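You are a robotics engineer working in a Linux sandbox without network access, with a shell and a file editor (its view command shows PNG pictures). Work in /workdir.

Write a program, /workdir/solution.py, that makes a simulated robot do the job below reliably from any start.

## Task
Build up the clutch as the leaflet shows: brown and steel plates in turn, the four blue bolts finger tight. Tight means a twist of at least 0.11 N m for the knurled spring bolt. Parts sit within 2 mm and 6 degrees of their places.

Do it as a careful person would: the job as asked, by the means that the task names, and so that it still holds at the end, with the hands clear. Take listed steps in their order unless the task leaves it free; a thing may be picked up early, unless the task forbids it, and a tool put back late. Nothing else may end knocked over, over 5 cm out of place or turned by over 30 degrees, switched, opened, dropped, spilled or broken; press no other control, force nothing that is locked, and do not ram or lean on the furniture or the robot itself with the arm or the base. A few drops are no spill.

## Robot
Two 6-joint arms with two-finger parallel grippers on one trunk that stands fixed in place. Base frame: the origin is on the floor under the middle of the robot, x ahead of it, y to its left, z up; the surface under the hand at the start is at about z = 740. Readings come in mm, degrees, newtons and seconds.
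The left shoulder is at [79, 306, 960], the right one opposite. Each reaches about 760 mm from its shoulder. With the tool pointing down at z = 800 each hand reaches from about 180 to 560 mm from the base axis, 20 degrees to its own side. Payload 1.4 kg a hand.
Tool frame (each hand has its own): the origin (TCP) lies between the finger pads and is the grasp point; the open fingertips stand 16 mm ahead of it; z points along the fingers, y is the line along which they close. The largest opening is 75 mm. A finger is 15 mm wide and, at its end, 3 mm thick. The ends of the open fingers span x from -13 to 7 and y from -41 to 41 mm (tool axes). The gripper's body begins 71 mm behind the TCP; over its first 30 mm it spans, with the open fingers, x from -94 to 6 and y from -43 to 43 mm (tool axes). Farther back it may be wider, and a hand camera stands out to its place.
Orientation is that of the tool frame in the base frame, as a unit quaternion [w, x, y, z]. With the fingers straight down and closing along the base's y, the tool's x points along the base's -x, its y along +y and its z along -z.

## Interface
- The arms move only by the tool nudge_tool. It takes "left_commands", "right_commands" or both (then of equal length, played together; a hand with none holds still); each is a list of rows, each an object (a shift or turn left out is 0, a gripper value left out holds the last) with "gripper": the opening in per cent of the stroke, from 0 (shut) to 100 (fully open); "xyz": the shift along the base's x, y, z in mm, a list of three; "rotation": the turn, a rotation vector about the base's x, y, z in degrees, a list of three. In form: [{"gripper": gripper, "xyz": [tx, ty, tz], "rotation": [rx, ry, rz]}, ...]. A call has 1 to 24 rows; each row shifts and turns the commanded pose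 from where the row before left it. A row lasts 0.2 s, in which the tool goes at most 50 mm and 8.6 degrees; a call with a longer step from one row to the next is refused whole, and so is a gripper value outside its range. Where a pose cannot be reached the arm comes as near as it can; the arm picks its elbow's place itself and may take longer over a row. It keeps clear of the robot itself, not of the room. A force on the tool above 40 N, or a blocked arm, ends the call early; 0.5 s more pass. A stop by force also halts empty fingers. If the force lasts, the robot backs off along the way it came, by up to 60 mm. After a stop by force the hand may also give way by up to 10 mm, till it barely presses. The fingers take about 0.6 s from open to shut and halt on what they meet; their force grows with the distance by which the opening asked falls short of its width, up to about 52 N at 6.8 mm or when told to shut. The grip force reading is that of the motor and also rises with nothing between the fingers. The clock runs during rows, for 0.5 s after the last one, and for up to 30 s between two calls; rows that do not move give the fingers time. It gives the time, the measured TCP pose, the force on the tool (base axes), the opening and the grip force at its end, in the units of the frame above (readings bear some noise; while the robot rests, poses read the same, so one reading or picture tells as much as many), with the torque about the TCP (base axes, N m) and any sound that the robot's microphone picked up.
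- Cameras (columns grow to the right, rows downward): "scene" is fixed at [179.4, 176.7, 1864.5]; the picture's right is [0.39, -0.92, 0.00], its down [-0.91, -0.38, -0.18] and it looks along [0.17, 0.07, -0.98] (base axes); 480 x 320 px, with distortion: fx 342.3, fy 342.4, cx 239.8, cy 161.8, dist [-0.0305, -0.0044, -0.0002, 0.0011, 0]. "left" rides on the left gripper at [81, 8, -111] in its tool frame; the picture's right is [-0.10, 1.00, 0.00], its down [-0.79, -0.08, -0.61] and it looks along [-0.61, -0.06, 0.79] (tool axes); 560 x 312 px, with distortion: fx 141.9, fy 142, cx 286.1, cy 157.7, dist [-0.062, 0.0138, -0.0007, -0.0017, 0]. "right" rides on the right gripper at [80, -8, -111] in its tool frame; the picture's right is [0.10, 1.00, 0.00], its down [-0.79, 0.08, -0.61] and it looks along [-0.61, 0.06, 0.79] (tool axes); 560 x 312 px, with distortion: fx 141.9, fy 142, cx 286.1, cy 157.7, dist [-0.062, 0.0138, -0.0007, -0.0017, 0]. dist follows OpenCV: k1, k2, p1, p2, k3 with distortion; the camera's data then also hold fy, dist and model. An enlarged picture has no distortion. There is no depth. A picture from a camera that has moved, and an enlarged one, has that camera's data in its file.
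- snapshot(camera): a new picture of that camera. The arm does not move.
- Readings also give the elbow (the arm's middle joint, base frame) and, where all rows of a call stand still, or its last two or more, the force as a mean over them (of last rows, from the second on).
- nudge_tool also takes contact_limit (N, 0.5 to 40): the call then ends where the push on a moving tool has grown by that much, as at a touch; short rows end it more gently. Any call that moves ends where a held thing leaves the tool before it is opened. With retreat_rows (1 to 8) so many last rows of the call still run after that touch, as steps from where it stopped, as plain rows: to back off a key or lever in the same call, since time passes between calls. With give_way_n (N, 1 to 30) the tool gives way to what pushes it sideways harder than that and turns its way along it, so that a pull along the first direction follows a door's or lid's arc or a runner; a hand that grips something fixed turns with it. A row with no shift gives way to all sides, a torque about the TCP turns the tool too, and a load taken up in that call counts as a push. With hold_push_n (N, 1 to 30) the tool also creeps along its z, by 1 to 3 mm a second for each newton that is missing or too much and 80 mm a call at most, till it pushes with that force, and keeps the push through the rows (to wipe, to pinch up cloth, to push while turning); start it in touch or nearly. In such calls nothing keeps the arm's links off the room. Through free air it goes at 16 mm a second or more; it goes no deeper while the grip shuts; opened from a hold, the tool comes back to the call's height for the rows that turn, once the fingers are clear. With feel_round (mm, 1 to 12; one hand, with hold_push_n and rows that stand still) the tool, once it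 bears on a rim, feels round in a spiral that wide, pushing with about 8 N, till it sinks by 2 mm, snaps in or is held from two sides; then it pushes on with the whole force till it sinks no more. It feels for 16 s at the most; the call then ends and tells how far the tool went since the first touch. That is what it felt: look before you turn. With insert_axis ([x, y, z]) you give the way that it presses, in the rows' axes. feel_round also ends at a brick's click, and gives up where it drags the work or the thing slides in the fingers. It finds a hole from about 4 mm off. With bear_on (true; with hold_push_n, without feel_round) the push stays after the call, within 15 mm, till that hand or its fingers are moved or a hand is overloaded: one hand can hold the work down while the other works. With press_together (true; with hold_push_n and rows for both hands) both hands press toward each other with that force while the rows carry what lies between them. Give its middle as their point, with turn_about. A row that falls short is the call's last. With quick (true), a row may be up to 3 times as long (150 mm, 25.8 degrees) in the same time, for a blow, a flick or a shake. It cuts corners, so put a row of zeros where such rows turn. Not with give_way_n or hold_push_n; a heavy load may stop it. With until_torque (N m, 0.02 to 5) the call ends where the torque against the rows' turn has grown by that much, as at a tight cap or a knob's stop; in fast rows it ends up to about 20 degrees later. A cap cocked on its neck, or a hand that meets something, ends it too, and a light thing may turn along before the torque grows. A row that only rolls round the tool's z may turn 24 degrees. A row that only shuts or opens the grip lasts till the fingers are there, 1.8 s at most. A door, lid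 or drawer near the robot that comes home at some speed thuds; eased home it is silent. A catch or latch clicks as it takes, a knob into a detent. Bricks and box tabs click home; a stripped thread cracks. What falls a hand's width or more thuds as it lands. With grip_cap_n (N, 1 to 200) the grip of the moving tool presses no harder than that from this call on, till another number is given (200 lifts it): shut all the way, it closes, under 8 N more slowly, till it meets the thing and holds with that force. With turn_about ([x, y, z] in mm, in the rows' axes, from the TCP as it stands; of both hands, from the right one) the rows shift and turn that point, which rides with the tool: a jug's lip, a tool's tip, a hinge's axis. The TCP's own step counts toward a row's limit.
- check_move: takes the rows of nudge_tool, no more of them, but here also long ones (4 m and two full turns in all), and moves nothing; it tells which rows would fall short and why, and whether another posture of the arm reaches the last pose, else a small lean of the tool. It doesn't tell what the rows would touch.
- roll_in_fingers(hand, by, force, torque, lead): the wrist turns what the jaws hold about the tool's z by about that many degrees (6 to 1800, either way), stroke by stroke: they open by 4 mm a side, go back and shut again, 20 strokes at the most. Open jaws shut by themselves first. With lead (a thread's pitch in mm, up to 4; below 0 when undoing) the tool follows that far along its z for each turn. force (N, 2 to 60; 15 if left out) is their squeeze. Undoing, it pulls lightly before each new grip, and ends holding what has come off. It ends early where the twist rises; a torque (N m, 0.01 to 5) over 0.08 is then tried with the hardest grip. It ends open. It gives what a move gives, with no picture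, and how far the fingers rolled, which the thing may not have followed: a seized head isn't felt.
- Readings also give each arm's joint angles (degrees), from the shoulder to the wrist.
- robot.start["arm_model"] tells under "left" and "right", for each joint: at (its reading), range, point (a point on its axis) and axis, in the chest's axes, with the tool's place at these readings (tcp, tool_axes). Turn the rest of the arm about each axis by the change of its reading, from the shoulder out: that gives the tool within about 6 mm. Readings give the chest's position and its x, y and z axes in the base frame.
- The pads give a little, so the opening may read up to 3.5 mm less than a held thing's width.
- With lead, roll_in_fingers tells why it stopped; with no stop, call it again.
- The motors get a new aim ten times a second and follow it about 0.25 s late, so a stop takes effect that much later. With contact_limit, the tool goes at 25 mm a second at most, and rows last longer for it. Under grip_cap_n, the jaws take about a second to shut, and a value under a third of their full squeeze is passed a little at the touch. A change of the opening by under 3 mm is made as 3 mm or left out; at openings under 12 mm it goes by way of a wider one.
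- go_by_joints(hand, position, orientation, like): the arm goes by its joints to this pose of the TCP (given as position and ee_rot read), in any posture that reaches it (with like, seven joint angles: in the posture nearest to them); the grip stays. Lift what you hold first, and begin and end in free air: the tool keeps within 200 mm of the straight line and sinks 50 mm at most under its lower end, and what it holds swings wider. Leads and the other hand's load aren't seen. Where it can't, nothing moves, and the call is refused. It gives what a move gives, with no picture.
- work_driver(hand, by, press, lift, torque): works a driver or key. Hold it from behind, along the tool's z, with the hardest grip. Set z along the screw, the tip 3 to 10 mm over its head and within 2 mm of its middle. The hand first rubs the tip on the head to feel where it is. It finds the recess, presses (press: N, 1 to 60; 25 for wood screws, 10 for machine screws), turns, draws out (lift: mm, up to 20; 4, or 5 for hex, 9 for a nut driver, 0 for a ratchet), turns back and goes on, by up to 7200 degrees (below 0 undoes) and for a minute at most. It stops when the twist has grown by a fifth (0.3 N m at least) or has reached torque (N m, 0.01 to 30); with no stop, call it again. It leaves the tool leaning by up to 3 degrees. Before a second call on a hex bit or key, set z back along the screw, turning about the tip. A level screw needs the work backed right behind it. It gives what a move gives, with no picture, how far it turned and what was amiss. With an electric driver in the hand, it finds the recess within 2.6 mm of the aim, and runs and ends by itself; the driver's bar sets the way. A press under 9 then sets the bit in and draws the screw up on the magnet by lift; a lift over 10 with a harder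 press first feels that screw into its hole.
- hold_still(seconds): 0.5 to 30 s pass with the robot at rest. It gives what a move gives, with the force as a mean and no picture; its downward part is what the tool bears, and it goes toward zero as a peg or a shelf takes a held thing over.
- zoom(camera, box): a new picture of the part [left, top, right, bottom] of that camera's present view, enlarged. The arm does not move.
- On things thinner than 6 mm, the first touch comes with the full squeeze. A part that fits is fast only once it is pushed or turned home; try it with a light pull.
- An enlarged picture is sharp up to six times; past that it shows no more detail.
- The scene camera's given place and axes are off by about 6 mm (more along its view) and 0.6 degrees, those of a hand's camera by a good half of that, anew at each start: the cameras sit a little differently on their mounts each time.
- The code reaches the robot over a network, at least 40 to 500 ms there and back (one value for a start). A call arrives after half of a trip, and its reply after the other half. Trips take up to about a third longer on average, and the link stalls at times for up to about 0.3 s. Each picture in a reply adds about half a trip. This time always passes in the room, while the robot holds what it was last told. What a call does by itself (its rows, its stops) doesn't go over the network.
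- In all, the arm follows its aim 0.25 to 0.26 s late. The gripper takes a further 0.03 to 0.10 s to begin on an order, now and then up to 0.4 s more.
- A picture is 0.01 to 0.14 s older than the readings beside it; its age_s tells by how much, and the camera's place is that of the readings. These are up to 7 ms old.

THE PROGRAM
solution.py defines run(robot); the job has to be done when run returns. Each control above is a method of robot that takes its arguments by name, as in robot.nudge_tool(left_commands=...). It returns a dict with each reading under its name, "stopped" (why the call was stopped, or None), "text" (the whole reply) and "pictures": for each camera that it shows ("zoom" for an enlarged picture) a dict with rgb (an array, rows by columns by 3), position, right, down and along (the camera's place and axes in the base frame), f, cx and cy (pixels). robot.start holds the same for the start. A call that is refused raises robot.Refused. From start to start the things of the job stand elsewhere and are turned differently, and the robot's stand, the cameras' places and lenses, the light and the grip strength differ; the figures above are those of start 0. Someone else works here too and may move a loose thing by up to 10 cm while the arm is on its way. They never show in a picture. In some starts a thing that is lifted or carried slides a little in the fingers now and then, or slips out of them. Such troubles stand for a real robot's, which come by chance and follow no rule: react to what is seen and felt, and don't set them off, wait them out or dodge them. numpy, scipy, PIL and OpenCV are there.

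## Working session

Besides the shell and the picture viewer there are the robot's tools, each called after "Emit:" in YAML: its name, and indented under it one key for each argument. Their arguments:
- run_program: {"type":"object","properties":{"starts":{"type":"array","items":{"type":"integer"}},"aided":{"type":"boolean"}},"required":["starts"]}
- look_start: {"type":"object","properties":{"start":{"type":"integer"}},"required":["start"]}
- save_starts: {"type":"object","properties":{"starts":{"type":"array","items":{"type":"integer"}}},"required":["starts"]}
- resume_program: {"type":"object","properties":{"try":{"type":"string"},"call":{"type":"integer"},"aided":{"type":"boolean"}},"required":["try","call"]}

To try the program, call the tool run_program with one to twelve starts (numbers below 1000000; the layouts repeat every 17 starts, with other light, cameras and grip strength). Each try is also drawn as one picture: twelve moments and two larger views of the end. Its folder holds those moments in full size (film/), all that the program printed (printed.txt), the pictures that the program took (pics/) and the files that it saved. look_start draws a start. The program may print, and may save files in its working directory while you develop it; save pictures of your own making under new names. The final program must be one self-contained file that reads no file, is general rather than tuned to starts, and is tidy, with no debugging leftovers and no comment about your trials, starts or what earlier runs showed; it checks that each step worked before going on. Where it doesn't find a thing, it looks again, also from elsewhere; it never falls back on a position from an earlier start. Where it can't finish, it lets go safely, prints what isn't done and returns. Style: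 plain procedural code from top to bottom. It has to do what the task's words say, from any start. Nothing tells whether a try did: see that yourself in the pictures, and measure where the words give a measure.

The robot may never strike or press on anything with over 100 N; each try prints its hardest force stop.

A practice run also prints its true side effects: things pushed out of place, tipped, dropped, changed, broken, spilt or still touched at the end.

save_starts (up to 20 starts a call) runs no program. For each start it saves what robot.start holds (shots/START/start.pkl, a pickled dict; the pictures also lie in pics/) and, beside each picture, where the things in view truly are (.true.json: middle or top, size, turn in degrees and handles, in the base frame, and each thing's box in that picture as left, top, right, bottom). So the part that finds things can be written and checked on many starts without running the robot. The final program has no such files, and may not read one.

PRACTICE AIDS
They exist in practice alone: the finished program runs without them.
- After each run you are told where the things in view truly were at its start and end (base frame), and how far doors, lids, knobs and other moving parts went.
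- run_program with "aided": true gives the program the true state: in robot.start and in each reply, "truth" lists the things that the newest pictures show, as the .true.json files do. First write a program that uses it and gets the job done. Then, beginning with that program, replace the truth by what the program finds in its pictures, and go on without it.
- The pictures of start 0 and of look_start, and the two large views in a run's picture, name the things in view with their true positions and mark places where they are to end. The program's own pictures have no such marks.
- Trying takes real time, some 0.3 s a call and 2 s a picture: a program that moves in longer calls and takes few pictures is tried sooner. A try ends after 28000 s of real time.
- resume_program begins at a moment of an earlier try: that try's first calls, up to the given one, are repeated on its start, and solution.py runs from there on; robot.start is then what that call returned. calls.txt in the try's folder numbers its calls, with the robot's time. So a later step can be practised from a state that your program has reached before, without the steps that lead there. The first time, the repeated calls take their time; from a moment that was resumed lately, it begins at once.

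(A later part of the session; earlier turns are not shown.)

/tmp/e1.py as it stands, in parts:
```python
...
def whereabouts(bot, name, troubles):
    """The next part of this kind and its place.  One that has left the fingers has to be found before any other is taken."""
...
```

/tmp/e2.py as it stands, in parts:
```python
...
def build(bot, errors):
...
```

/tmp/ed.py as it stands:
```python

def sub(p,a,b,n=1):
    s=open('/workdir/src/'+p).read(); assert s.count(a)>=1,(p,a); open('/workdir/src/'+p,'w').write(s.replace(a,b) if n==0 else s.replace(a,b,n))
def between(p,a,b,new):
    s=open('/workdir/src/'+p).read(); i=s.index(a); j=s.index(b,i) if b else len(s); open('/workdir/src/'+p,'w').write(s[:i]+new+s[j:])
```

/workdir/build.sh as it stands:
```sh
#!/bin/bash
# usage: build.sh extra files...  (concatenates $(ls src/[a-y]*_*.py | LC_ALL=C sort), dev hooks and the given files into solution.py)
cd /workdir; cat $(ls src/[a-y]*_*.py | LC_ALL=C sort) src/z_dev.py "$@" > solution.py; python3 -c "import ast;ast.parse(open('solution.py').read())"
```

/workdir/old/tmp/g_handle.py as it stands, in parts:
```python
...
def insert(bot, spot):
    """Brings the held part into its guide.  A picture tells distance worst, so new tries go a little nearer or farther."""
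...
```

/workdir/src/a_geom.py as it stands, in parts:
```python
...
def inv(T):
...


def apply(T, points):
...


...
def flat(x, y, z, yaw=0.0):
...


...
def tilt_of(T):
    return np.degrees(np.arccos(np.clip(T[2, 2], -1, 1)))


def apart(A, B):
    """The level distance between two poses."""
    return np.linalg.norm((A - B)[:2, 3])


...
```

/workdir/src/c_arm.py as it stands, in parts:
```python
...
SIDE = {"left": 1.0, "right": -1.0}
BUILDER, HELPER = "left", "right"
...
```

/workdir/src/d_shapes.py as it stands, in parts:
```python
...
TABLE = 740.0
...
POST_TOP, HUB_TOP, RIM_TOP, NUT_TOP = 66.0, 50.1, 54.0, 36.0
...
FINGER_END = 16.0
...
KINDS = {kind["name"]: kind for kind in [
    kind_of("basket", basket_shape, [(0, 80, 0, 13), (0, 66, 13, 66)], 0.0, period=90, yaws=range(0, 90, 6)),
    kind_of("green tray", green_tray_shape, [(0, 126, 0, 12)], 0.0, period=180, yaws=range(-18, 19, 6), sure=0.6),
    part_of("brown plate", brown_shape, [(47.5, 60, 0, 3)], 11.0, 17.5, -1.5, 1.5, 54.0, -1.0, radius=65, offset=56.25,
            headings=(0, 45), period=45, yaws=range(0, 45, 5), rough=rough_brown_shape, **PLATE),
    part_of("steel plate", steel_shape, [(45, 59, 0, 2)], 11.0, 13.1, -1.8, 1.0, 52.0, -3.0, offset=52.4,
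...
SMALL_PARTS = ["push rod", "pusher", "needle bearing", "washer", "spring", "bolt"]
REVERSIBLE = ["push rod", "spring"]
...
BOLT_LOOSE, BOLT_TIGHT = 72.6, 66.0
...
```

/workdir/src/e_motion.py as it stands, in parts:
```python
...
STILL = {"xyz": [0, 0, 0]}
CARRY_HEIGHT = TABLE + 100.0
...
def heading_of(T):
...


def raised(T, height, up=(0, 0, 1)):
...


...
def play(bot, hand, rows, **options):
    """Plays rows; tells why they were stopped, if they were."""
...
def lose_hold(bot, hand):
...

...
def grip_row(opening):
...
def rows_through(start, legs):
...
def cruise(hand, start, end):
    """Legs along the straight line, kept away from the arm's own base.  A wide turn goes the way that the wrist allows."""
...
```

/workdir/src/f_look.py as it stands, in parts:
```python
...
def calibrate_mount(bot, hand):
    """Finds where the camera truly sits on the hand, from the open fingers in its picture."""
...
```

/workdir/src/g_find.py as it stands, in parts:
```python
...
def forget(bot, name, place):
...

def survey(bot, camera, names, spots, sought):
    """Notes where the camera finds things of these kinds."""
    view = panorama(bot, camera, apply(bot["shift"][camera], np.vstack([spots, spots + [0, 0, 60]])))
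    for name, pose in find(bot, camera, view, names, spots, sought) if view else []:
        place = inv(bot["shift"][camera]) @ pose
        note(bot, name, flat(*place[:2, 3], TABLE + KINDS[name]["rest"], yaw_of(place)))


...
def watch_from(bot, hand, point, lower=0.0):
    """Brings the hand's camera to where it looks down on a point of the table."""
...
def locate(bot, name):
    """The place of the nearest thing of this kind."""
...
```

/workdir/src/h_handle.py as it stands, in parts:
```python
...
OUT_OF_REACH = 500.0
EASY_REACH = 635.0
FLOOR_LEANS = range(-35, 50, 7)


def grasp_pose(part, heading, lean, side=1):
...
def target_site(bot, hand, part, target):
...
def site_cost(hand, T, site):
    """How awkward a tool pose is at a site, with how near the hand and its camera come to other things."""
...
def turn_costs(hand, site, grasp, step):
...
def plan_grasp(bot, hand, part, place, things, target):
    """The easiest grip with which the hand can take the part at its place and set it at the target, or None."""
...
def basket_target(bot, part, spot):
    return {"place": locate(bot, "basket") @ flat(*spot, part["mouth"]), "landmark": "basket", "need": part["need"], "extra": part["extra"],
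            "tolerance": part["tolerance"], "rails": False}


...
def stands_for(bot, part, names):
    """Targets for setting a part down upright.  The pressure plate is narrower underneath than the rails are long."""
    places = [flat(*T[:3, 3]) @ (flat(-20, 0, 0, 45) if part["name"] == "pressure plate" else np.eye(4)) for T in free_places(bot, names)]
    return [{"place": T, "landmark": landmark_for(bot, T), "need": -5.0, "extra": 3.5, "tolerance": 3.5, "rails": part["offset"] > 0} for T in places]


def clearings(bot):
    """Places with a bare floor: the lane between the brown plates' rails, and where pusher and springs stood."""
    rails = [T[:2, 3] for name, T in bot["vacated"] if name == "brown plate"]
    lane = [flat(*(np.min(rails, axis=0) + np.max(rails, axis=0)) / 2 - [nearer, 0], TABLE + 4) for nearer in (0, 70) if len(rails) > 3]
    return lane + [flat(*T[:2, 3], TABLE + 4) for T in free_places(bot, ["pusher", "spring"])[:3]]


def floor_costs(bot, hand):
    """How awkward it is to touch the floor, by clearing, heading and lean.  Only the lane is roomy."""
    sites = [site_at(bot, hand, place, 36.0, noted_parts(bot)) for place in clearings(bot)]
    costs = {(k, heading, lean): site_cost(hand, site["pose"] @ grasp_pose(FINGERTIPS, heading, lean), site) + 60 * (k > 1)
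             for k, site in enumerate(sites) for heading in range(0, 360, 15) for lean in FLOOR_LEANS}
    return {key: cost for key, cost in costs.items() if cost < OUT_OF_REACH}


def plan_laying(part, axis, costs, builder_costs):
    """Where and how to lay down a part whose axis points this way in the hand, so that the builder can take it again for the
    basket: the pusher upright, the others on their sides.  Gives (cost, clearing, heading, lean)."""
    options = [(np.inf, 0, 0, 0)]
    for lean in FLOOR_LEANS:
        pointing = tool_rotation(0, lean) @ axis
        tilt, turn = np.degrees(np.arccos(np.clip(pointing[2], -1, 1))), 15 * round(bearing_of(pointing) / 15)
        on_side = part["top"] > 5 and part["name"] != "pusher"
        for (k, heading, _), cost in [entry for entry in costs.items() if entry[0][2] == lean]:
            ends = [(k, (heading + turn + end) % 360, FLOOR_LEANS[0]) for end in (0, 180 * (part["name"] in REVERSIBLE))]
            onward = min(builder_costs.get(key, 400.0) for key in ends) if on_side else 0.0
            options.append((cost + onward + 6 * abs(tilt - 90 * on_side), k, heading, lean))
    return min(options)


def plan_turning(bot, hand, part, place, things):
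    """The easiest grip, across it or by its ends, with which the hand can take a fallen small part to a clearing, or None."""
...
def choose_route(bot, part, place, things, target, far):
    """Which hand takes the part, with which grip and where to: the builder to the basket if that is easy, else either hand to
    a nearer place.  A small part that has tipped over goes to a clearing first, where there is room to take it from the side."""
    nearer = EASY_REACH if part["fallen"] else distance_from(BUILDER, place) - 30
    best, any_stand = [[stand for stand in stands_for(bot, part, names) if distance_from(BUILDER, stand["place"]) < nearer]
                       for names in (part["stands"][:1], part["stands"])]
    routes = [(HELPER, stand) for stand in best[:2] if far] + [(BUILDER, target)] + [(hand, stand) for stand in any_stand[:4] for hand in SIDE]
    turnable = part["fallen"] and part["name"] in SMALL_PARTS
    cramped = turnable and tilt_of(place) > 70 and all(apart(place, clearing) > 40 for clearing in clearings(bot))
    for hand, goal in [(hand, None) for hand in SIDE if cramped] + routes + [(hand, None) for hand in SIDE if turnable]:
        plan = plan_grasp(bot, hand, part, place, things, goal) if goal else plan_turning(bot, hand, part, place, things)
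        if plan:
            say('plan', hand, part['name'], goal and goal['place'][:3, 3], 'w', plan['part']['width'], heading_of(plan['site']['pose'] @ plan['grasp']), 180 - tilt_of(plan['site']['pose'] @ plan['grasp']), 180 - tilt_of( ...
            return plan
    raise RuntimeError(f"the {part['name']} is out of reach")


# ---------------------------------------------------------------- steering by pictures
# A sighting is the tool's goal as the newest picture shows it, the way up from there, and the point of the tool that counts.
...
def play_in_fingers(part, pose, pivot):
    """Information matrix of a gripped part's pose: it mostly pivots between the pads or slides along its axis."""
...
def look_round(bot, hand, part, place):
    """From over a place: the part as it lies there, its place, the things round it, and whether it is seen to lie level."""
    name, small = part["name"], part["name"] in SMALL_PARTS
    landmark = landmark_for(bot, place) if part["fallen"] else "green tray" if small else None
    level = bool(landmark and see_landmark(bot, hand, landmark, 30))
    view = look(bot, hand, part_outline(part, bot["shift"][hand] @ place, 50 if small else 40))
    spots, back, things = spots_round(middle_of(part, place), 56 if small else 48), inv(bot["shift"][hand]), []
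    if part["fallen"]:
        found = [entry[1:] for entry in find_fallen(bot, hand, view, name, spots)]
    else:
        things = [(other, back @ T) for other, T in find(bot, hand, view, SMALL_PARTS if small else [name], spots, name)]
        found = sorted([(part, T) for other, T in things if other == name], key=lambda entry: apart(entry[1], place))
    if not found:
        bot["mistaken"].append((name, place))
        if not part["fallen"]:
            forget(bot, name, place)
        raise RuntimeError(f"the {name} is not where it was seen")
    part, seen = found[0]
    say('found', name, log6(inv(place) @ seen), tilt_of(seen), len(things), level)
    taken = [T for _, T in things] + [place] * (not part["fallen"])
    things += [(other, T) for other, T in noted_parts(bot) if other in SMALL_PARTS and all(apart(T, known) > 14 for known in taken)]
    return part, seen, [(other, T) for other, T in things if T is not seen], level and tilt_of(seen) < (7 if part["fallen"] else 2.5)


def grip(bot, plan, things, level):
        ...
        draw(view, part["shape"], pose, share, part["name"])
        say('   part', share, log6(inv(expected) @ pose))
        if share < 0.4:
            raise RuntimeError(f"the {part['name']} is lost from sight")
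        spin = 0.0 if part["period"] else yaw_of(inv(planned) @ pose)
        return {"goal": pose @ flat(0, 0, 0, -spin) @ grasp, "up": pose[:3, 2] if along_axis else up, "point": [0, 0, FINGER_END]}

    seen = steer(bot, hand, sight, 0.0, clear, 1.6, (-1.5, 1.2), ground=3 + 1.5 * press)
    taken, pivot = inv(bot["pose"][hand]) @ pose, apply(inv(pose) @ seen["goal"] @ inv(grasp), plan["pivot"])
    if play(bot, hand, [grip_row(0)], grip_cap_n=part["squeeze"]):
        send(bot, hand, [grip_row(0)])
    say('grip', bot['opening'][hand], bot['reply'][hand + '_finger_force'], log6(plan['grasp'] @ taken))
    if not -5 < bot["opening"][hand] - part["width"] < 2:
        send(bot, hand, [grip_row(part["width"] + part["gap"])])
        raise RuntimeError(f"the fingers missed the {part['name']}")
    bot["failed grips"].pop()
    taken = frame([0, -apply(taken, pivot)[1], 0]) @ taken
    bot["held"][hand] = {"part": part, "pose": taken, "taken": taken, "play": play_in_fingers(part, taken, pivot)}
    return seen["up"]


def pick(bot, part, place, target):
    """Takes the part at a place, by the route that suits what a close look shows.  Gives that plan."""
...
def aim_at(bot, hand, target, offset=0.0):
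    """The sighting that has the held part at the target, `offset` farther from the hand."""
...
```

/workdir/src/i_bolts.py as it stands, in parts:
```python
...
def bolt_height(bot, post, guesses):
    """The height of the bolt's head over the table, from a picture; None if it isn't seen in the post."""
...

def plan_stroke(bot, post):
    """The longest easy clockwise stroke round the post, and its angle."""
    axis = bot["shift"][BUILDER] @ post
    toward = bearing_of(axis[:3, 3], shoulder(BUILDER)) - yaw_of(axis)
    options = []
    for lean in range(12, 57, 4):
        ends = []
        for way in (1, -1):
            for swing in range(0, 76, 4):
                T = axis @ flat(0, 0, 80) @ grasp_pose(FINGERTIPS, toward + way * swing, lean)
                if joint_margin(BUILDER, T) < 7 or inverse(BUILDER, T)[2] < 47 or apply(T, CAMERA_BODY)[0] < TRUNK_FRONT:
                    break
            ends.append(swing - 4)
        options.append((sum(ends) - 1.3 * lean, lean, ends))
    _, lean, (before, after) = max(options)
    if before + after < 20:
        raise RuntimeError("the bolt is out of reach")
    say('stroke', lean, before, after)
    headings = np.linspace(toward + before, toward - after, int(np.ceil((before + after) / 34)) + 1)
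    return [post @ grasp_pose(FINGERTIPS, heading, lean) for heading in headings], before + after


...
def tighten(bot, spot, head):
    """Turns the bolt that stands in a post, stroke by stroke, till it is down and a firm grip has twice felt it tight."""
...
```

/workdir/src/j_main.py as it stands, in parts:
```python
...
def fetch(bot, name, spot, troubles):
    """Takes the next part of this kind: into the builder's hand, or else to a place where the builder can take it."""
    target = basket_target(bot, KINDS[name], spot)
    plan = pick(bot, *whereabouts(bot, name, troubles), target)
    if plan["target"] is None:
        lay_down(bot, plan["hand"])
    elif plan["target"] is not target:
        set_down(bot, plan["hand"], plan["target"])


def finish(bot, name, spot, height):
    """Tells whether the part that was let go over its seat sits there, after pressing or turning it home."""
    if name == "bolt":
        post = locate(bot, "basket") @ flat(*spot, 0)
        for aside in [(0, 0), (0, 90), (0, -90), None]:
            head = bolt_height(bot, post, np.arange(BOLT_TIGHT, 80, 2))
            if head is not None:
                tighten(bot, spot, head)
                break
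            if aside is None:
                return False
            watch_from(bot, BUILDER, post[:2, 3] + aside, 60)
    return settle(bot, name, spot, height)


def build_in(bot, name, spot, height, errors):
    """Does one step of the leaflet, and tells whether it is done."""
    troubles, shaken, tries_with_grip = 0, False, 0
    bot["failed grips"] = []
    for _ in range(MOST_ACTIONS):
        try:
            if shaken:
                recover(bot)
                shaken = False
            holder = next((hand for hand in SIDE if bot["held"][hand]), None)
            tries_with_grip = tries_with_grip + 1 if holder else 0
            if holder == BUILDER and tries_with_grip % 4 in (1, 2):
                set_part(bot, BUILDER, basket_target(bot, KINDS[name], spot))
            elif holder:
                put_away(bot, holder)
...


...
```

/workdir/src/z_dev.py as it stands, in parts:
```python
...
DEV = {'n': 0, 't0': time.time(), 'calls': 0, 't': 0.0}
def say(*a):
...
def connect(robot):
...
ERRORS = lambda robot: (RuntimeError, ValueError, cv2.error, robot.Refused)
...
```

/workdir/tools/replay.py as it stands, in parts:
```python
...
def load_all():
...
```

```bash
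cd /workdir; cat > /tmp/e3.py <<'E'
exec(open('/tmp/ed.py').read())
sub('h_handle.py','''    taken, pivot = inv(bot["pose"][hand]) @ pose, apply(inv(pose) @ seen["goal"] @ inv(grasp), plan["pivot"])
''','''    taken, pivot = inv(bot["pose"][hand]) @ pose, plan["pivot"]
''')
sub('h_handle.py','''"play": play_in_fingers(part, taken, pivot)}''','''"play": play_in_fingers(part, taken, pivot),
                         "for basket": bool(plan["target"]) and plan["target"]["guided"]}''')
sub('h_handle.py','''"tolerance": part["tolerance"], "rails": False}''','''"tolerance": part["tolerance"], "rails": False, "guided": True}''')
sub('h_handle.py','''"tolerance": 3.5, "rails": part["offset"] > 0} for T in places]''','''"tolerance": 3.5, "rails": part["offset"] > 0,
             "guided": False} for T in places]''')
sub('h_handle.py','''        on_side = part["top"] > 5 and part["name"] != "pusher"
''','')
sub('h_handle.py','''    options = [(np.inf, 0, 0, 0)]
''','''    options, on_side = [(np.inf, 0, 0, 0)], part["name"] in REVERSIBLE + ["bolt"]
''')
between('h_handle.py','''    turnable = part["fallen"]''','# ---------------------------------------------------------------- steering','''    turnings = [(hand, None) for hand in SIDE if part["fallen"] and part["name"] in SMALL_PARTS]
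    cramped = tilt_of(place) > 70 and all(apart(place, clearing) > 40 for clearing in clearings(bot))
    for choices in (turnings * cramped + routes, turnings):
        plans = []
        for hand, goal in choices:
            plan = plan_grasp(bot, hand, part, place, things, goal) if goal else plan_turning(bot, hand, part, place, things)
            plans += [(site_cost(hand, plan["site"]["pose"] @ plan["grasp"], plan["site"]), plan)] if plan else []
            if plans and plans[-1][0] < OUT_OF_REACH / 2:
                break
        if plans:
            strain, plan = min(plans, key=lambda entry: entry[0])
            say('plan', plan['hand'], part['name'], plan['target'] and plan['target']['place'][:3, 3].round(), 'w', plan['part']['width'], 'head', round(heading_of(plan['site']['pose'] @ plan['grasp'])), 'lean', round(180 - tilt_of(plan['site']['pose'] @ plan['grasp'])), round(180 - tilt_of(plan['grasp'])), 'cost', round(strain), round(plan['cost']))
            return plan
    rule_out(bot, part, place)
    raise RuntimeError(f"the {part['name']} is out of reach")


''')
sub('h_handle.py','''        bot["mistaken"].append((name, place))
        if not part["fallen"]:
            forget(bot, name, place)
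''','''        rule_out(bot, part, place)
''')
sub('g_find.py','''def survey(bot, camera''','''def rule_out(bot, part, place):
    """Keeps in mind that a part is not to be had at a place."""
    bot["mistaken"].append((part["name"], place))
    if not part["fallen"]:
        forget(bot, part["name"], place)


def survey(bot, camera''')
sub('j_main.py','if holder == BUILDER and tries_with_grip % 4 in (1, 2):','if holder and bot["held"][holder]["for basket"] and tries_with_grip % 4 in (1, 2):')
sub('j_main.py','elif plan["target"] is not target:','elif not plan["target"]["guided"]:')
sub('j_main.py','''    target = basket_target(bot, KINDS[name], spot)
    plan = pick(bot, *whereabouts(bot, name, troubles), target)
''','''    plan = pick(bot, *whereabouts(bot, name, troubles), basket_target(bot, KINDS[name], spot))
''')
between('j_main.py','''    if name == "bolt":
        post''','''    return settle''','''    if name == "bolt":
        head = find_head(bot, spot)
        if head is None:
            return False
        tighten(bot, spot, head)
''')
sub('i_bolts.py','''def plan_stroke(''','''def find_head(bot, spot):
    """Like bolt_height, for a bolt at any depth, with more looks from other sides if need be."""
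    post = locate(bot, "basket") @ flat(*spot, 0)
    head = bolt_height(bot, post, np.arange(BOLT_TIGHT, 80, 2))
    for aside in [(0, 0), (0, 90), (0, -90)]:
        if head is None:
            watch_from(bot, BUILDER, post[:2, 3] + aside, 60)
            head = bolt_height(bot, post, np.arange(BOLT_TIGHT, 80, 2))
    return head


def plan_stroke(''')
E
python3 /tmp/e3.py && ./build.sh
cat > /tmp/p1.py <<'E'
# offline route planning over layouts
import sys; sys.path.insert(0,'/workdir/tools')
from replay import *
G=load_all(); flat=G['flat']; K=G['KINDS']
def layout(s):
    t=[]
    for f in glob.glob('/workdir/shots/%d/pics/*.true.json'%s):
        u=json.load(open(f)); t=t+(u['things'] if isinstance(u,dict) else u)
    t=list({(x['name'],tuple(x['centre'][:2])):x for x in t}.values())
    c=lambda w:[np.array(x['centre'][:2]) for x in t if w in x['name'] and 'tray' not in x['name']]
    P=c('pusher')[0]; u=(P-c('washer')[0])/2; v=np.array([u[1],-u[0]])/52
    W={'basket':c('basket'),'brown plate':c('brown'),'steel plate':c('steel'),'pressure plate':c('red pres'),'push rod':[P+u],'pusher':[P],'needle bearing':[P-u],'washer':[P-2*u],
       'spring':c('clutch spring'),'bolt':[P+u*(1-k)+44*v for k in range(4)],'green tray':[P-u/2+44*v]}
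    if len(W['spring'])<4: W['spring'].append(P-2*u+88*v)
    yaw={'basket':[x for x in t if 'basket' in x['name']][0]['yaw']+90,'green tray':np.degrees(np.arctan2(v[1],v[0]))}
    pl={n:sorted([flat(*p,740+K[n]['rest'],yaw.get(n,0)) for p in W[n]],key=lambda T:G['distance_from']('left',T)) for n in W}
    return {'places':pl,'shift':{h:np.eye(4) for h in('left','right')},'solids':list(G['BASKET_SOLIDS']),'vacated':[],'failed grips':[],'mistaken':[],'steps':list(G['STEPS'])}
def advance(bot):
    name,spot,height=bot['steps'].pop(0); bot['vacated'].append((name,bot['places'][name].pop(0)))
    bot['solids']+=[(spot,i,o,l+height,h+height) for _,i,o,l,h in K[name]['solids']]
if __name__=='__main__':
  for s in map(int,sys.argv[1:]):
    bot=layout(s); out=[]; t0=time.time()
    while bot['steps']:
        name,spot,h=bot['steps'][0]; part=K[name]; place=bot['places'][name][0]
        things=[e for e in G['noted_parts'](bot) if e[0] in G['SMALL_PARTS']]
        far=G['distance_from']('left',place)>635+65*(name=='brown plate')
        L=[]; G['say']=lambda *a:L.append(a)
        try:
            p=G['choose_route'](bot,part,place,things,G['basket_target'](bot,part,spot),far); a=L[-1]
            out.append('%s%s%s:%d/%d/%d'%(name[:3],'R'*(a[1]=='right'),'>'*(not p['target']['guided']),a[9],a[-2],a[-1]))
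        except RuntimeError as e: out.append(name[:3]+' NONE'); bot['places'][name].insert(0,place)
        advance(bot)
    print(s,'%.0fs'%(time.time()-t0),' '.join(out),flush=True)
E
(python3 /tmp/p1.py 0 1 2 3 4 5 6 7 8 > /tmp/o1 2>&1 & python3 /tmp/p1.py 9 10 11 12 13 14 15 16 > /tmp/o2 2>&1; wait); cat /tmp/o1 /tmp/o2
```

```text
Traceback (most recent call last):
  File "/tmp/p1.py", line 30, in <module>
    p=G['choose_route'](bot,part,place,things,G['basket_target'](bot,part,spot),far); a=L[-1]
  File "h_handle", line 211, in choose_route
TypeError: can't multiply sequence by non-int of type 'numpy.bool'
Traceback (most recent call last):
  File "/tmp/p1.py", line 30, in <module>
    p=G['choose_route'](bot,part,place,things,G['basket_target'](bot,part,spot),far); a=L[-1]
  File "h_handle", line 211, in choose_route
TypeError: can't multiply sequence by non-int of type 'numpy.bool'
```

```bash
cd /workdir; python3 - <<'E'
exec(open('/tmp/ed.py').read())
sub('a_geom.py','return np.degrees(np.arccos(np.clip(T[2, 2], -1, 1)))','return float(np.degrees(np.arccos(np.clip(T[2, 2], -1, 1))))')
sub('a_geom.py','return np.linalg.norm((A - B)[:2, 3])','return float(np.linalg.norm((A - B)[:2, 3]))')
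E
grep -n '\] \* [(a-z]' src/[a-y]*.py | cut -c1-210; (python3 /tmp/p1.py 0 1 2 3 4 5 6 7 8 > /tmp/o1 2>&1 & python3 /tmp/p1.py 9 10 11 12 13 14 15 16 > /tmp/o2 2>&1; wait); cat /tmp/o1 /tmp/o2
```

```text
src/b_edges.py:73:    least, at_first, at_last = [np.linalg.norm(start + t[:, None] * ray[:, :2], axis=1) for t in (nearest, first, last)]
src/b_edges.py:147:    where = pixels[:, None] + steps[None, :, None] * normals[:, None]
src/b_edges.py:174:        pull = (np.c_[normals, -(normals * points[:, :2]).sum(1) / points[:, 2]] * view["f"] / points[:, 2:]) @ seen[:3, :3]
src/d_shapes.py:93:        return np.vstack(face + [flanks(13, 0.3, top - 0.3, NOT_GREEN, eye, step=0.12)] * on_tray)
src/d_shapes.py:172:    edges[:, 2] = np.where(((eye - edges[:, :3])[:, :2] * np.c_[edges[:, 4], -edges[:, 3]]).sum(1) > 0, low, high)
src/e_motion.py:116:    rows = rows_through(bot["pose"][hand] if origin is None else origin, legs) + [STILL] * rest
src/f_look.py:27:            along = 65 + np.linspace(0, 1, 30)[None, :, None] * (np.minimum(length - 2, 175) - 65)
src/ga_fallen.py:60:    for floor, where in [(4, spots[~on_basket])] + [(48, spots[on_basket])] * (name in STRIKING):
src/h_handle.py:100:    return cost + 15 * sink + 8 * site["rails"] * max(0.0, abs(wrap(heading_of(placed_tool), 180)) - 25)
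src/h_handle.py:110:    ends = [place] + [place @ frame((0, 0, part["top"]), rot(0, 180))] * (part["name"] in REVERSIBLE and tilt_of(place) > 60)
src/h_handle.py:259:        down = heights[0] * slack < above - height < max(heights[1] * slack, ground * (pressed > 0))
src/h_handle.py:321:    taken = [T for _, T in things] + [place] * (not part["fallen"])
src/h_handle.py:395:        bot["vacated"] += [(name, origin)] * all(apart(origin, T) > part["radius"] + 10 for _, T in bot["vacated"])
0 15s bro:8/20/32 ste:8/13/25 bro:8/31/43 ste:8/22/35 bro:8/13/25 ste:12/7/24 bro:24/34/64 pus:8/18/29 pus:8/55/72 nee:12/96/138 was:12/98/140 pre:36/1/87 spr:12/1/21 spr:12/1/15 spr:16/1/18 spr:12/1/22 bol:8/1/23 bol:8/1/10 bol:8/3/12 bol:12/0/13
1 15s bro:8/8/29 ste:12/22/38 bro:8/30/44 ste:24/18/47 bro:8/5/26 ste:32/45/83 bro:12/18/45 pus:8/29/44 pus:8/51/67 nee:12/87/140 was:12/81/131 pre:48/14/94 spr:16/3/37 spr:8/1/19 spr:8/1/10 spr:16/1/19 bol:12/12/37 bol:8/1/9 bol:8/0/9 bol:16/2/19
2 12s bro:32/8/56 ste:36/35/72 bro:32/15/67 steR>:28/5/33 bro:32/7/55 steR>:8/3/12 bro:32/12/64 pus:36/3/44 pus:36/0/41 nee:36/8/95 was:40/19/106 preR>:20/6/41 spr:40/0/54 spr:32/0/47 spr:32/0/33 spr:40/0/58 bol:40/0/42 bol:36/2/40 bol:32/2/35 bol:44/2/49
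3 17s bro:8/2/25 ste:8/22/44 bro:8/16/40 ste:32/25/66 bro:8/1/24 ste:36/132/177 bro:8/12/35 pus:12/17/30 pus:12/20/33 nee:12/37/89 was:12/42/90 preR>:8/1/15 spr:16/1/33 spr:12/1/25 spr:8/0/10 spr:20/2/22 bol:16/1/18 bol:12/1/14 bol:8/0/9 bol:20/1/22
4 8s bro:48/18/74 ste:48/44/93 bro:48/42/98 steR>:8/8/19 bro:48/13/69 steR>:36/5/46 bro:48/37/93 pus:48/1/108 pus:48/2/122 nee:48/8/145 was:48/12/173 preR>:36/7/63 spr:52/10/97 spr:44/1/55 spr:52/1/67 spr:48/2/63 bol:52/1/79 bol:44/2/46 bol:52/3/65 bol:48/2/52
5 17s bro:8/12/33 ste:8/16/28 bro:8/33/47 ste:16/13/33 bro:8/8/29 ste:16/31/50 bro:8/24/44 pus:8/28/37 pus:8/53/62 nee:8/50/102 was:8/82/131 preR>:12/2/21 spr:8/1/30 spr:8/1/19 spr:8/1/9 spr:12/1/14 bol:8/1/10 bol:8/1/9 bol:8/0/8 bol:12/0/13
6 21s bro:8/9/32 ste:8/14/36 bro:8/23/45 ste:24/33/62 bro:8/6/29 ste:28/13/47 bro:20/29/67 pus:12/0/20 pus:16/2/18 nee:16/2/55 was:16/5/59 preR>:16/9/29 spr:16/5/52 spr:12/3/26 spr:12/1/14 spr:20/0/21 bol:20/0/22 bol:12/0/14 bol:12/0/14 bol:20/2/23
7 19s bro:20/1/31 ste:20/27/52 bro:20/22/52 ste:44/26/78 bro:20/2/31 steR>:8/8/22 bro:20/14/44 pus:24/3/29 pus:24/1/27 nee:24/8/74 was:24/14/80 preR>:8/1/19 spr:24/4/59 spr:20/1/34 spr:16/16/37 spr:28/1/31 bol:24/1/29 bol:24/2/26 bol:20/1/22 bol:28/0/32
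8 20s bro:12/0/24 ste:16/24/40 bro:12/18/42 ste:44/26/70 bro:12/0/24 steR>:8/8/22 bro:16/14/44 pus:16/8/25 pus:16/0/17 nee:16/10/70 was:16/15/73 preR>:12/0/23 spr:24/5/51 spr:16/2/28 spr:12/0/12 spr:24/1/27 bol:20/2/23 bol:16/0/17 bol:12/1/13 bol:24/0/26
9 11s bro:28/10/53 ste:28/24/55 bro:28/29/72 ste:44/47/96 bro:28/5/48 ste:44/18/67 bro:36/23/76 pus:28/0/29 pus:28/1/30 nee:32/2/81 was:40/6/89 preR>:28/15/47 spr:32/19/73 spr:28/3/43 spr:24/2/28 spr:36/2/38 bol:32/2/35 bol:28/2/31 bol:24/1/27 bol:36/1/37
10 15s bro:12/4/28 ste:16/29/45 bro:12/22/46 ste:28/29/57 bro:12/0/25 ste:40/180/220 bro:12/13/38 pus:16/26/42 pus:16/48/64 nee:16/81/139 was:16/71/128 preR>:8/1/14 spr:20/22/65 spr:16/0/27 spr:12/1/14 spr:24/2/28 bol:20/7/29 bol:16/1/19 bol:12/0/13 bol:24/1/27
11 17s bro:8/17/25 ste:8/19/37 bro:8/28/36 ste:28/19/61 bro:8/11/20 ste:32/48/95 bro:12/16/38 pus:8/24/34 pus:8/47/60 nee:12/85/132 was:12/80/124 preR>:8/1/16 spr:16/0/28 spr:8/1/19 spr:12/1/14 spr:16/0/17 bol:12/5/23 bol:8/1/9 bol:8/1/9 bol:16/0/17
12 18s bro:16/2/19 ste:12/25/50 bro:16/21/38 ste:32/25/70 bro:16/0/17 ste:36/132/181 bro:16/15/32 pus:16/21/37 pus:16/43/59 nee:12/33/93 was:12/31/92 preR>:8/1/15 spr:16/0/43 spr:16/1/33 spr:12/2/14 spr:24/2/26 bol:16/1/21 bol:16/2/19 bol:12/0/13 bol:24/1/25
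13 14s bro:24/13/41 ste:36/43/95 bro:24/11/39 steR>:12/2/22 bro:24/9/37 steR>:8/3/15 bro:24/7/35 pus:28/2/30 pus:28/0/29 nee:32/16/84 was:28/20/83 preR>:12/2/25 spr:44/1/57 spr:28/0/41 spr:20/2/23 spr:32/1/33 bol:28/1/30 bol:28/0/31 bol:20/1/25 bol:32/0/35
14 10s bro:32/3/61 ste:36/43/90 bro:36/12/58 steR>:12/2/22 bro:36/13/60 steR>:8/3/15 bro:36/8/55 pus:36/8/45 pus:36/0/37 nee:36/17/96 was:40/31/113 preR>:20/16/38 spr:36/1/50 spr:40/3/61 spr:52/3/56 spr:32/3/36 bol:36/1/40 bol:40/1/44 bol:44/2/47 bol:32/2/35
15 12s bro:28/1/51 ste:32/30/65 bro:28/24/74 steR>:28/0/35 bro:28/1/52 steR>:8/8/20 bro:28/17/68 pus:32/2/37 pus:32/3/37 nee:32/0/87 was:40/9/100 preR>:28/19/47 spr:36/18/69 spr:28/8/43 spr:28/1/30 spr:36/0/41 bol:36/2/38 bol:32/1/33 bol:28/2/30 bol:40/2/45
16 8s bro:48/15/77 ste:48/68/130 bro:48/12/74 steR>:36/0/42 bro:48/11/73 steR>:8/0/13 bro:48/8/70 pus:48/1/100 pus:52/0/87 nee:48/10/117 was:48/17/134 preR>:32/8/63 spr:52/1/77 spr:52/18/102 spr:52/5/59 sprR>:52/13/67 bol:52/2/68 bol:52/3/57 bol:48/3/53 bol:52/2/105
```

```bash
cd /workdir; cat > /tmp/p2.py <<'E'
import sys; sys.path.insert(0,'/tmp')
from p1 import *
inv,rot,frame=G['inv'],G['rot'],G['frame']
rng=np.random.default_rng(int(sys.argv[1]))
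CASES=[('spring',90),('bolt',90),('bolt',180),('push rod',90),('pusher',123),('washer',0),('brown plate',0),('steel plate',25),('pressure plate',0)]
for name,tilt in [CASES[int(k)] for k in sys.argv[2]]:
  out=[]; t0=time.time()
  for s in range(17):
    bot=layout(s); n=sum(st[0]==name for st in bot['steps']); skip=rng.integers(n)
    while bot['steps'][0][0]!=name or skip:
        skip-=bot['steps'][0][0]==name; advance(bot)
    _,spot,h=bot['steps'][0]; src=bot['places'][name].pop(0); bot['vacated'].append((name,src))
    part=G['fallen_parts'](name,tilt)[0]; b=bot['places']['basket'][0]
    for _ in range(200):
        u=rng.uniform(0,.6); xy=src[:2,3]*(1-u)+u*b[:2,3]+rng.normal(0,25,2)
        A=rng.choice(np.array(G['attitudes_of'](part,tilt,4))); place=flat(*xy,740,rng.uniform(0,360))@A
        if G['apart'](place,b)>80+part['radius']+12 and all(G['apart'](place,T)>part['radius']+K[o]['radius']+8 for o,T in G['noted_parts'](bot)+[e for e in bot['vacated'] if e[0] in G['SOCKET_TOPS']]): break
    things=[e for e in G['noted_parts'](bot) if e[0] in G['SMALL_PARTS']]; txt='%d:L%d '%(s,G['distance_from']('left',place))
    for hop in range(4):
        L=[]; G['say']=lambda *a:L.append(a)
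        try: p=G['choose_route'](bot,part,place,things,G['basket_target'](bot,part,spot),G['distance_from']('left',place)>635); a=L[-1]
        except RuntimeError: txt+='NONE'; break
        txt+='%s%s%d/%d/%d '%('R'*(p['hand']=='right'),'D' if p['target'] and p['target']['guided'] else 'S' if p['target'] else 'E' if p['part']['width']!=part['width'] else 'H',a[9],a[-2],a[-1])
        if p['target']: break
        c,k,hd,ln=G['plan_laying'](part,p['grasp'][2,:3],G['floor_costs'](bot,p['hand']),G['floor_costs'](bot,'left'))
        place=G['clearings'](bot)[k]@G['grasp_pose'](G['FINGERTIPS'],hd,ln)@inv(p['grasp']); t=G['tilt_of'](place)
        tl=(0 if t<44 else 55 if t<85 else 123) if name=='pusher' else 90 if t<125 else 180
        txt+='k%dt%d '%(k,t); part=G['fallen_parts'](name,tl)[0]
        place=frame(place[:3,3],rot(2,G['bearing_of'](place[:3,2])+rng.normal(0,5))@rot(1,tl)); place=G['raised'](place,744-G['lowest_of'](part,place))
    out.append(txt)
  print(name,tilt,'%.0fs'%(time.time()-t0),'| '.join(out),flush=True)
E
(python3 /tmp/p2.py 1 0246 > /tmp/o1 2>&1 & python3 /tmp/p2.py 1 13578 > /tmp/o2 2>&1; wait); cat /tmp/o1 /tmp/o2
```

```text
spring 90 85s 0:L327 D39/351/410 | 1:L338 H7/9/103 k1t90 D34/67/124 | 2:L471 E14/6/116 k1t90 D35/112/170 | 3:L366 E7/43/143 k1t90 D34/59/135 | 4:L532 H21/30/177 k1t90 D34/86/142 | 5:L332 H7/227/322 k1t90 D34/69/127 | 6:L406 E7/30/136 k1t90 D38/75/132 | 7:L399 E7/38/139 k1t90 D34/63/121 | 8:L444 E7/16/123 k1t90 D38/68/124 | 9:L474 H7/99/216 k1t90 D38/85/140 | 10:L414 E14/81/183 k1t90 D34/82/139 | 11:L288 H7/11/110 k1t90 D38/65/128 | 12:L381 E7/49/148 k1t90 D34/62/138 | 13:L419 E21/45/159 k1t90 D38/74/138 | 14:L474 E14/14/120 k1t90 D34/87/143 | 15:L461 E28/129/247 k1t90 D38/76/144 | 16:L714 RE42/100/642 k2t90 RS40/383/437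 
bolt 180 119s 0:L338 H42/3/235 k1t102 E7/8/115 k1t90 D38/62/116 | 1:L330 H42/86/314 k1t103 D38/65/119 | 2:L483 H42/20/251 k1t103 D38/70/124 | 3:L311 H42/7/237 k0t103 D38/58/112 | 4:L465 H42/71/309 k1t102 D34/69/129 | 5:L301 H42/6/233 k1t102 D38/61/116 | 6:L364 H42/76/307 k1t103 D38/63/118 | 7:L377 H42/55/287 k0t103 D38/69/122 | 8:L399 H42/68/301 k0t103 E7/6/112 k1t90 D38/61/113 | 9:L427 H42/58/292 k1t103 D38/68/122 | 10:L359 H42/10/235 k1t103 D38/59/112 | 11:L281 H42/23/251 k1t103 D38/69/122 | 12:L402 H42/43/273 k0t103 D38/71/123 | 13:L438 H0/17/469 k1t138 H35/60/354 k1t102 D38/56/111 | 14:L484 H42/44/278 k0t103 E7/8/114 k1t90 D38/61/115 | 15:L438 H14/56/444 k1t124 D34/59/118 | 16:L502 H42/37/698 k1t117 D37/118/176 
pusher 123 118s 0:L213 H14/82/788 k1t102 H35/70/417 k0t46 D4/53/204 | 1:L209 H0/46/638 k1t88 H42/82/430 k1t46 D58/57/70 | 2:L357 H0/72/577 k1t81 D7/2/92 | 3:L258 H42/99/442 k1t46 D55/56/69 | 4:L497 H14/269/847 k1t95 H0/10/511 k1t81 D4/32/172 | 5:L327 H0/63/567 k1t81 D15/1/55 | 6:L265 H42/103/459 k1t46 D58/58/74 | 7:L277 H0/230/819 k1t88 H42/82/426 k1t46 D62/61/87 | 8:L290 H21/241/651 k0t60 D1/1/121 | 9:L413 H21/269/679 k1t60 D1/6/122 | 10:L334 H14/36/476 k1t67 D15/0/51 | 11:L339 RH42/281/1090 k2t102 H14/129/707 k1t95 H14/1/439 k1t67 D15/0/66 | 12:L277 H0/82/670 k1t88 H42/87/429 k1t46 D59/58/74 | 13:L430 H42/157/513 k1t46 D43/61/89 | 14:L457 H42/101/447 k1t46 D45/56/92 | 15:L461 H14/1/581 k0t95 H7/13/548 k0t88 H7/12/547 k0t88 H7/12/547 k0t88 | 16:L516 H28/119/655 k1t74 D28/43/130 
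brown plate 0 3s 0:L444 D8/71/83 | 1:L295 D8/18/32 | 2:L521 D32/21/73 | 3:L410 D8/0/23 | 4:L540 D48/21/77 | 5:L368 D8/115/128 | 6:L408 D8/21/43 | 7:L301 D20/5/35 | 8:L344 D12/10/37 | 9:L557 D28/10/56 | 10:L410 D12/3/27 | 11:L516 D20/9/40 | 12:L435 D16/23/40 | 13:L506 D24/2/31 | 14:L360 D36/28/75 | 15:L369 D28/3/42 | 16:L474 D48/5/66 
bolt 90 105s 0:L283 E7/36/143 k1t90 D38/62/116 | 1:L318 H0/22/141 k1t90 D38/62/115 | 2:L505 H21/233/377 k1t90 D38/65/120 | 3:L380 H7/79/166 k1t90 D34/42/99 | 4:L538 H28/13/173 k1t90 D38/72/126 | 5:L343 E7/245/347 k1t90 D38/53/105 | 6:L333 H0/13/122 k1t90 D38/58/113 | 7:L381 D37/314/372 | 8:L411 H0/30/153 k0t90 D38/69/125 | 9:L437 H0/34/157 k1t90 D34/64/123 | 10:L360 E7/52/151 k1t90 D34/43/100 | 11:L363 E7/225/328 k1t90 D38/53/106 | 12:L333 RE35/246/799 k4t90 E7/45/145 k1t90 D38/49/103 | 13:L535 E35/50/171 k1t90 D38/68/121 | 14:L467 H7/40/132 k1t90 D34/48/107 | 15:L453 E7/82/190 k1t90 D38/64/117 | 16:L563 H35/57/480 k0t90 H28/2/421 k0t90 H28/2/421 k0t90 H28/5/424 k0t90 
push rod 90 41s 0:L212 H21/18/172 k1t90 D38/143/266 | 1:L307 E7/238/341 k1t90 D38/142/264 | 2:L446 E7/229/336 k1t90 D39/165/280 | 3:L202 H7/52/138 k1t90 D38/129/254 | 4:L504 E21/35/155 k1t90 D38/152/283 | 5:L194 H0/80/178 k1t90 D38/133/256 | 6:L325 E28/130/247 k1t90 D38/143/267 | 7:L337 E7/61/162 k1t90 D38/146/252 | 8:L206 H0/223/335 k1t90 D38/145/260 | 9:L353 E0/51/172 k1t90 D38/148/259 | 10:L333 H0/100/185 k1t90 D38/140/256 | 11:L288 E14/261/368 k1t90 D38/146/272 | 12:L364 H21/90/199 k1t90 D38/128/218 | 13:L297 E14/122/232 k1t90 D38/140/236 | 14:L473 E21/273/382 k1t90 D38/146/242 | 15:L448 E7/253/361 k1t90 D38/143/263 | 16:L522 H35/269/693 k0t90 H28/6/425 k0t90 H28/7/426 k0t90 H28/8/427 k0t90 
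washer 0 21s 0:L315 D8/38/94 | 1:L350 D12/4/55 | 2:L374 D48/75/172 | 3:L397 D28/3/55 | 4:L538 D48/13/151 | 5:L344 D8/16/62 | 6:L258 D16/17/75 | 7:L438 D24/37/98 | 8:L408 D16/21/83 | 9:L411 S16/86/104 | 10:L452 D16/34/88 | 11:L318 D16/73/136 | 12:L426 D16/87/133 | 13:L399 D28/3/62 | 14:L496 D36/5/78 | 15:L463 D32/5/65 | 16:L601 D48/232/339 
steel plate 25 5s 0:L437 D28/27/39 | 1:L485 D30/27/44 | 2:L612 RS18/19/31 | 3:L556 D41/8/28 | 4:L668 RS28/25/36 | 5:L493 D18/35/51 | 6:L518 D17/11/58 | 7:L628 RS31/22/78 | 8:L589 D41/8/26 | 9:L495 D10/16/51 | 10:L538 D28/7/60 | 11:L400 D33/11/29 | 12:L571 D32/11/68 | 13:L654 RS31/22/37 | 14:L664 RS33/6/18 | 15:L563 D28/8/65 | 16:L639 D58/32/95 
pressure plate 0 13s 0:L513 D20/7/27 | 1:L541 D28/2/49 | 2:L713 RS36/0/81 | 3:L547 D28/3/57 | 4:L709 RS56/26/109 | 5:L584 D36/10/58 | 6:L639 RS24/21/45 | 7:L616 D48/31/96 | 8:L717 RS12/1/34 | 9:L624 D48/1/74 | 10:L687 RS8/3/12 | 11:L545 D28/15/55 | 12:L579 D36/14/50 | 13:L667 RS16/23/44 | 14:L678 RS20/22/52 | 15:L689 RS24/6/44 | 16:L744 NONE
```

```bash
cd /workdir; python3 - <<'E'
exec(open('/tmp/ed.py').read())
sub('h_handle.py','for nearer in (0, 70) if len(rails) > 3]','for nearer in LANE if len(rails) > 3]')
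sub('h_handle.py','60 * (k > 1)','60 * (k >= len(LANE)) + 5 * k')
sub('h_handle.py','FLOOR_LEANS = range(-35, 50, 7)\n','FLOOR_LEANS = range(-35, 50, 7)\nLANE = (0, 55, 105)\n')
E
cat > /tmp/drop.py <<'E'
LAYOUTS = [(499,291),(501,162),(590,79),(502,132),(669,135),(491,241),(536,234),(548,131),(526,137),(586,149),(507,105),(497,172),(501,97),(534,54),(564,12),(598,157),(639,27)]
def layout_of(robot):
    t = robot.start['truth']; t = t['things'] if isinstance(t, dict) else t
    c = [x for x in t if 'basket' in x['name']][0]['centre']
    return int(np.argmin([np.hypot(c[0] - x, c[1] - y) for x, y in LAYOUTS]))
def let_fall(bot, target, rng, top=0.7):
    hand = BUILDER; held = bot['held'][hand]; part = held['part']
    bot["shift"][hand] = bot["last shift"].get((hand, 'basket'), bot["shift"][hand])
    costs = turn_costs(hand, target_site(bot, hand, part, target), inv(held["pose"]), part["period"] or 5)
    held["turn"] = min(costs, key=costs.get)
    goal = raised(aim_at(bot, hand, target)["goal"], max(0, TABLE + POST_TOP - target["place"][2, 3] - part["low"]) + 25)
    here = bot['pose'][hand]; height = CARRY_HEIGHT + FINGER_END + part["tip"] - part["low"]
    start, end = [raised(T, max(0.0, height - T[2, 3])) for T in (here, raised(goal, 12))]
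    rows = rows_through(here, [(start, 36)] + cruise(hand, start, end)) + [STILL] * 3
    k = int(rng.uniform(0, top) * (len(rows) - 3))
    rows[k] = {**rows[k], **grip_row(part['width'] + 12)}
    play(bot, hand, rows[:k + 2]); lose_hold(bot, hand); play(bot, hand, [STILL] * 3); play(bot, hand, [grip_row(0)])
    say('DROP', part['name'], bot['loose'], k, len(rows) - 3)
    raise RuntimeError('dropped on purpose')
_bring = bring
def bring(bot, hand, target):
    n = len(bot['steps'])
    if target['guided'] and n in DEV.get('drops', ()):
        DEV['drops'].remove(n); let_fall(bot, target, DEV['rng'])
    return _bring(bot, hand, target)
E
cat > /tmp/t4.py <<'E'
_finish, _wanted = finish, wanted
def wanted(bot, name): return 1 if name == 'pressure plate' else max(_wanted(bot, name), DEV.get('keep', {}).get(name, 0))
def finish(bot, name, spot, height):
    if name == 'bolt': return find_head(bot, spot) is not None
    if name == 'spring': return True
    return _finish(bot, name, spot, height)
def run(robot):
    global LANE, STEPS
    try:
        DEV['limit'] = 1750
        L = layout_of(robot); DEV['rng'] = np.random.default_rng(L + 100)
        bot = connect(robot)
        for hand in SIDE: calibrate_mount(bot, hand)
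        locate(bot, 'basket')
        steps, drops = {0: (STEPS[:5], range(5)), 3: (STEPS[:5], range(5)), 7: (STEPS[:5], range(5)), 1: (STEPS[7:11], range(4)), 9: (STEPS[7:11], range(4)),
                        5: (STEPS[7:11], (2, 3)), 13: (STEPS[7:11], (2, 3)), 6: (STEPS[12:16], range(4)), 2: (STEPS[12:16], range(4))}.get(L, (STEPS[16:], range(4)))
        if steps[0][0] in SMALL_PARTS:
            bot['vacated'] += [('brown plate', T) for T in bot['places']['brown plate']]; LANE = (0,)
        DEV['keep'] = {n: sum(s[0] == n for s in STEPS) for n in KINDS if all(s[0] != n for s in steps)}
        if steps[0][0] not in SMALL_PARTS: steps = list(STEPS); DEV['keep'] = {}
        STEPS = list(steps); bot['steps'] = list(steps); DEV['drops'] = {len(steps) - k for k in drops}
        build(bot, ERRORS(robot))
    except TimeoutError: say('LIMIT')
    except Exception: say('CRASH', traceback.format_exc())
E
./build.sh /tmp/drop.py /tmp/t4.py
```

```text
(no output)
```

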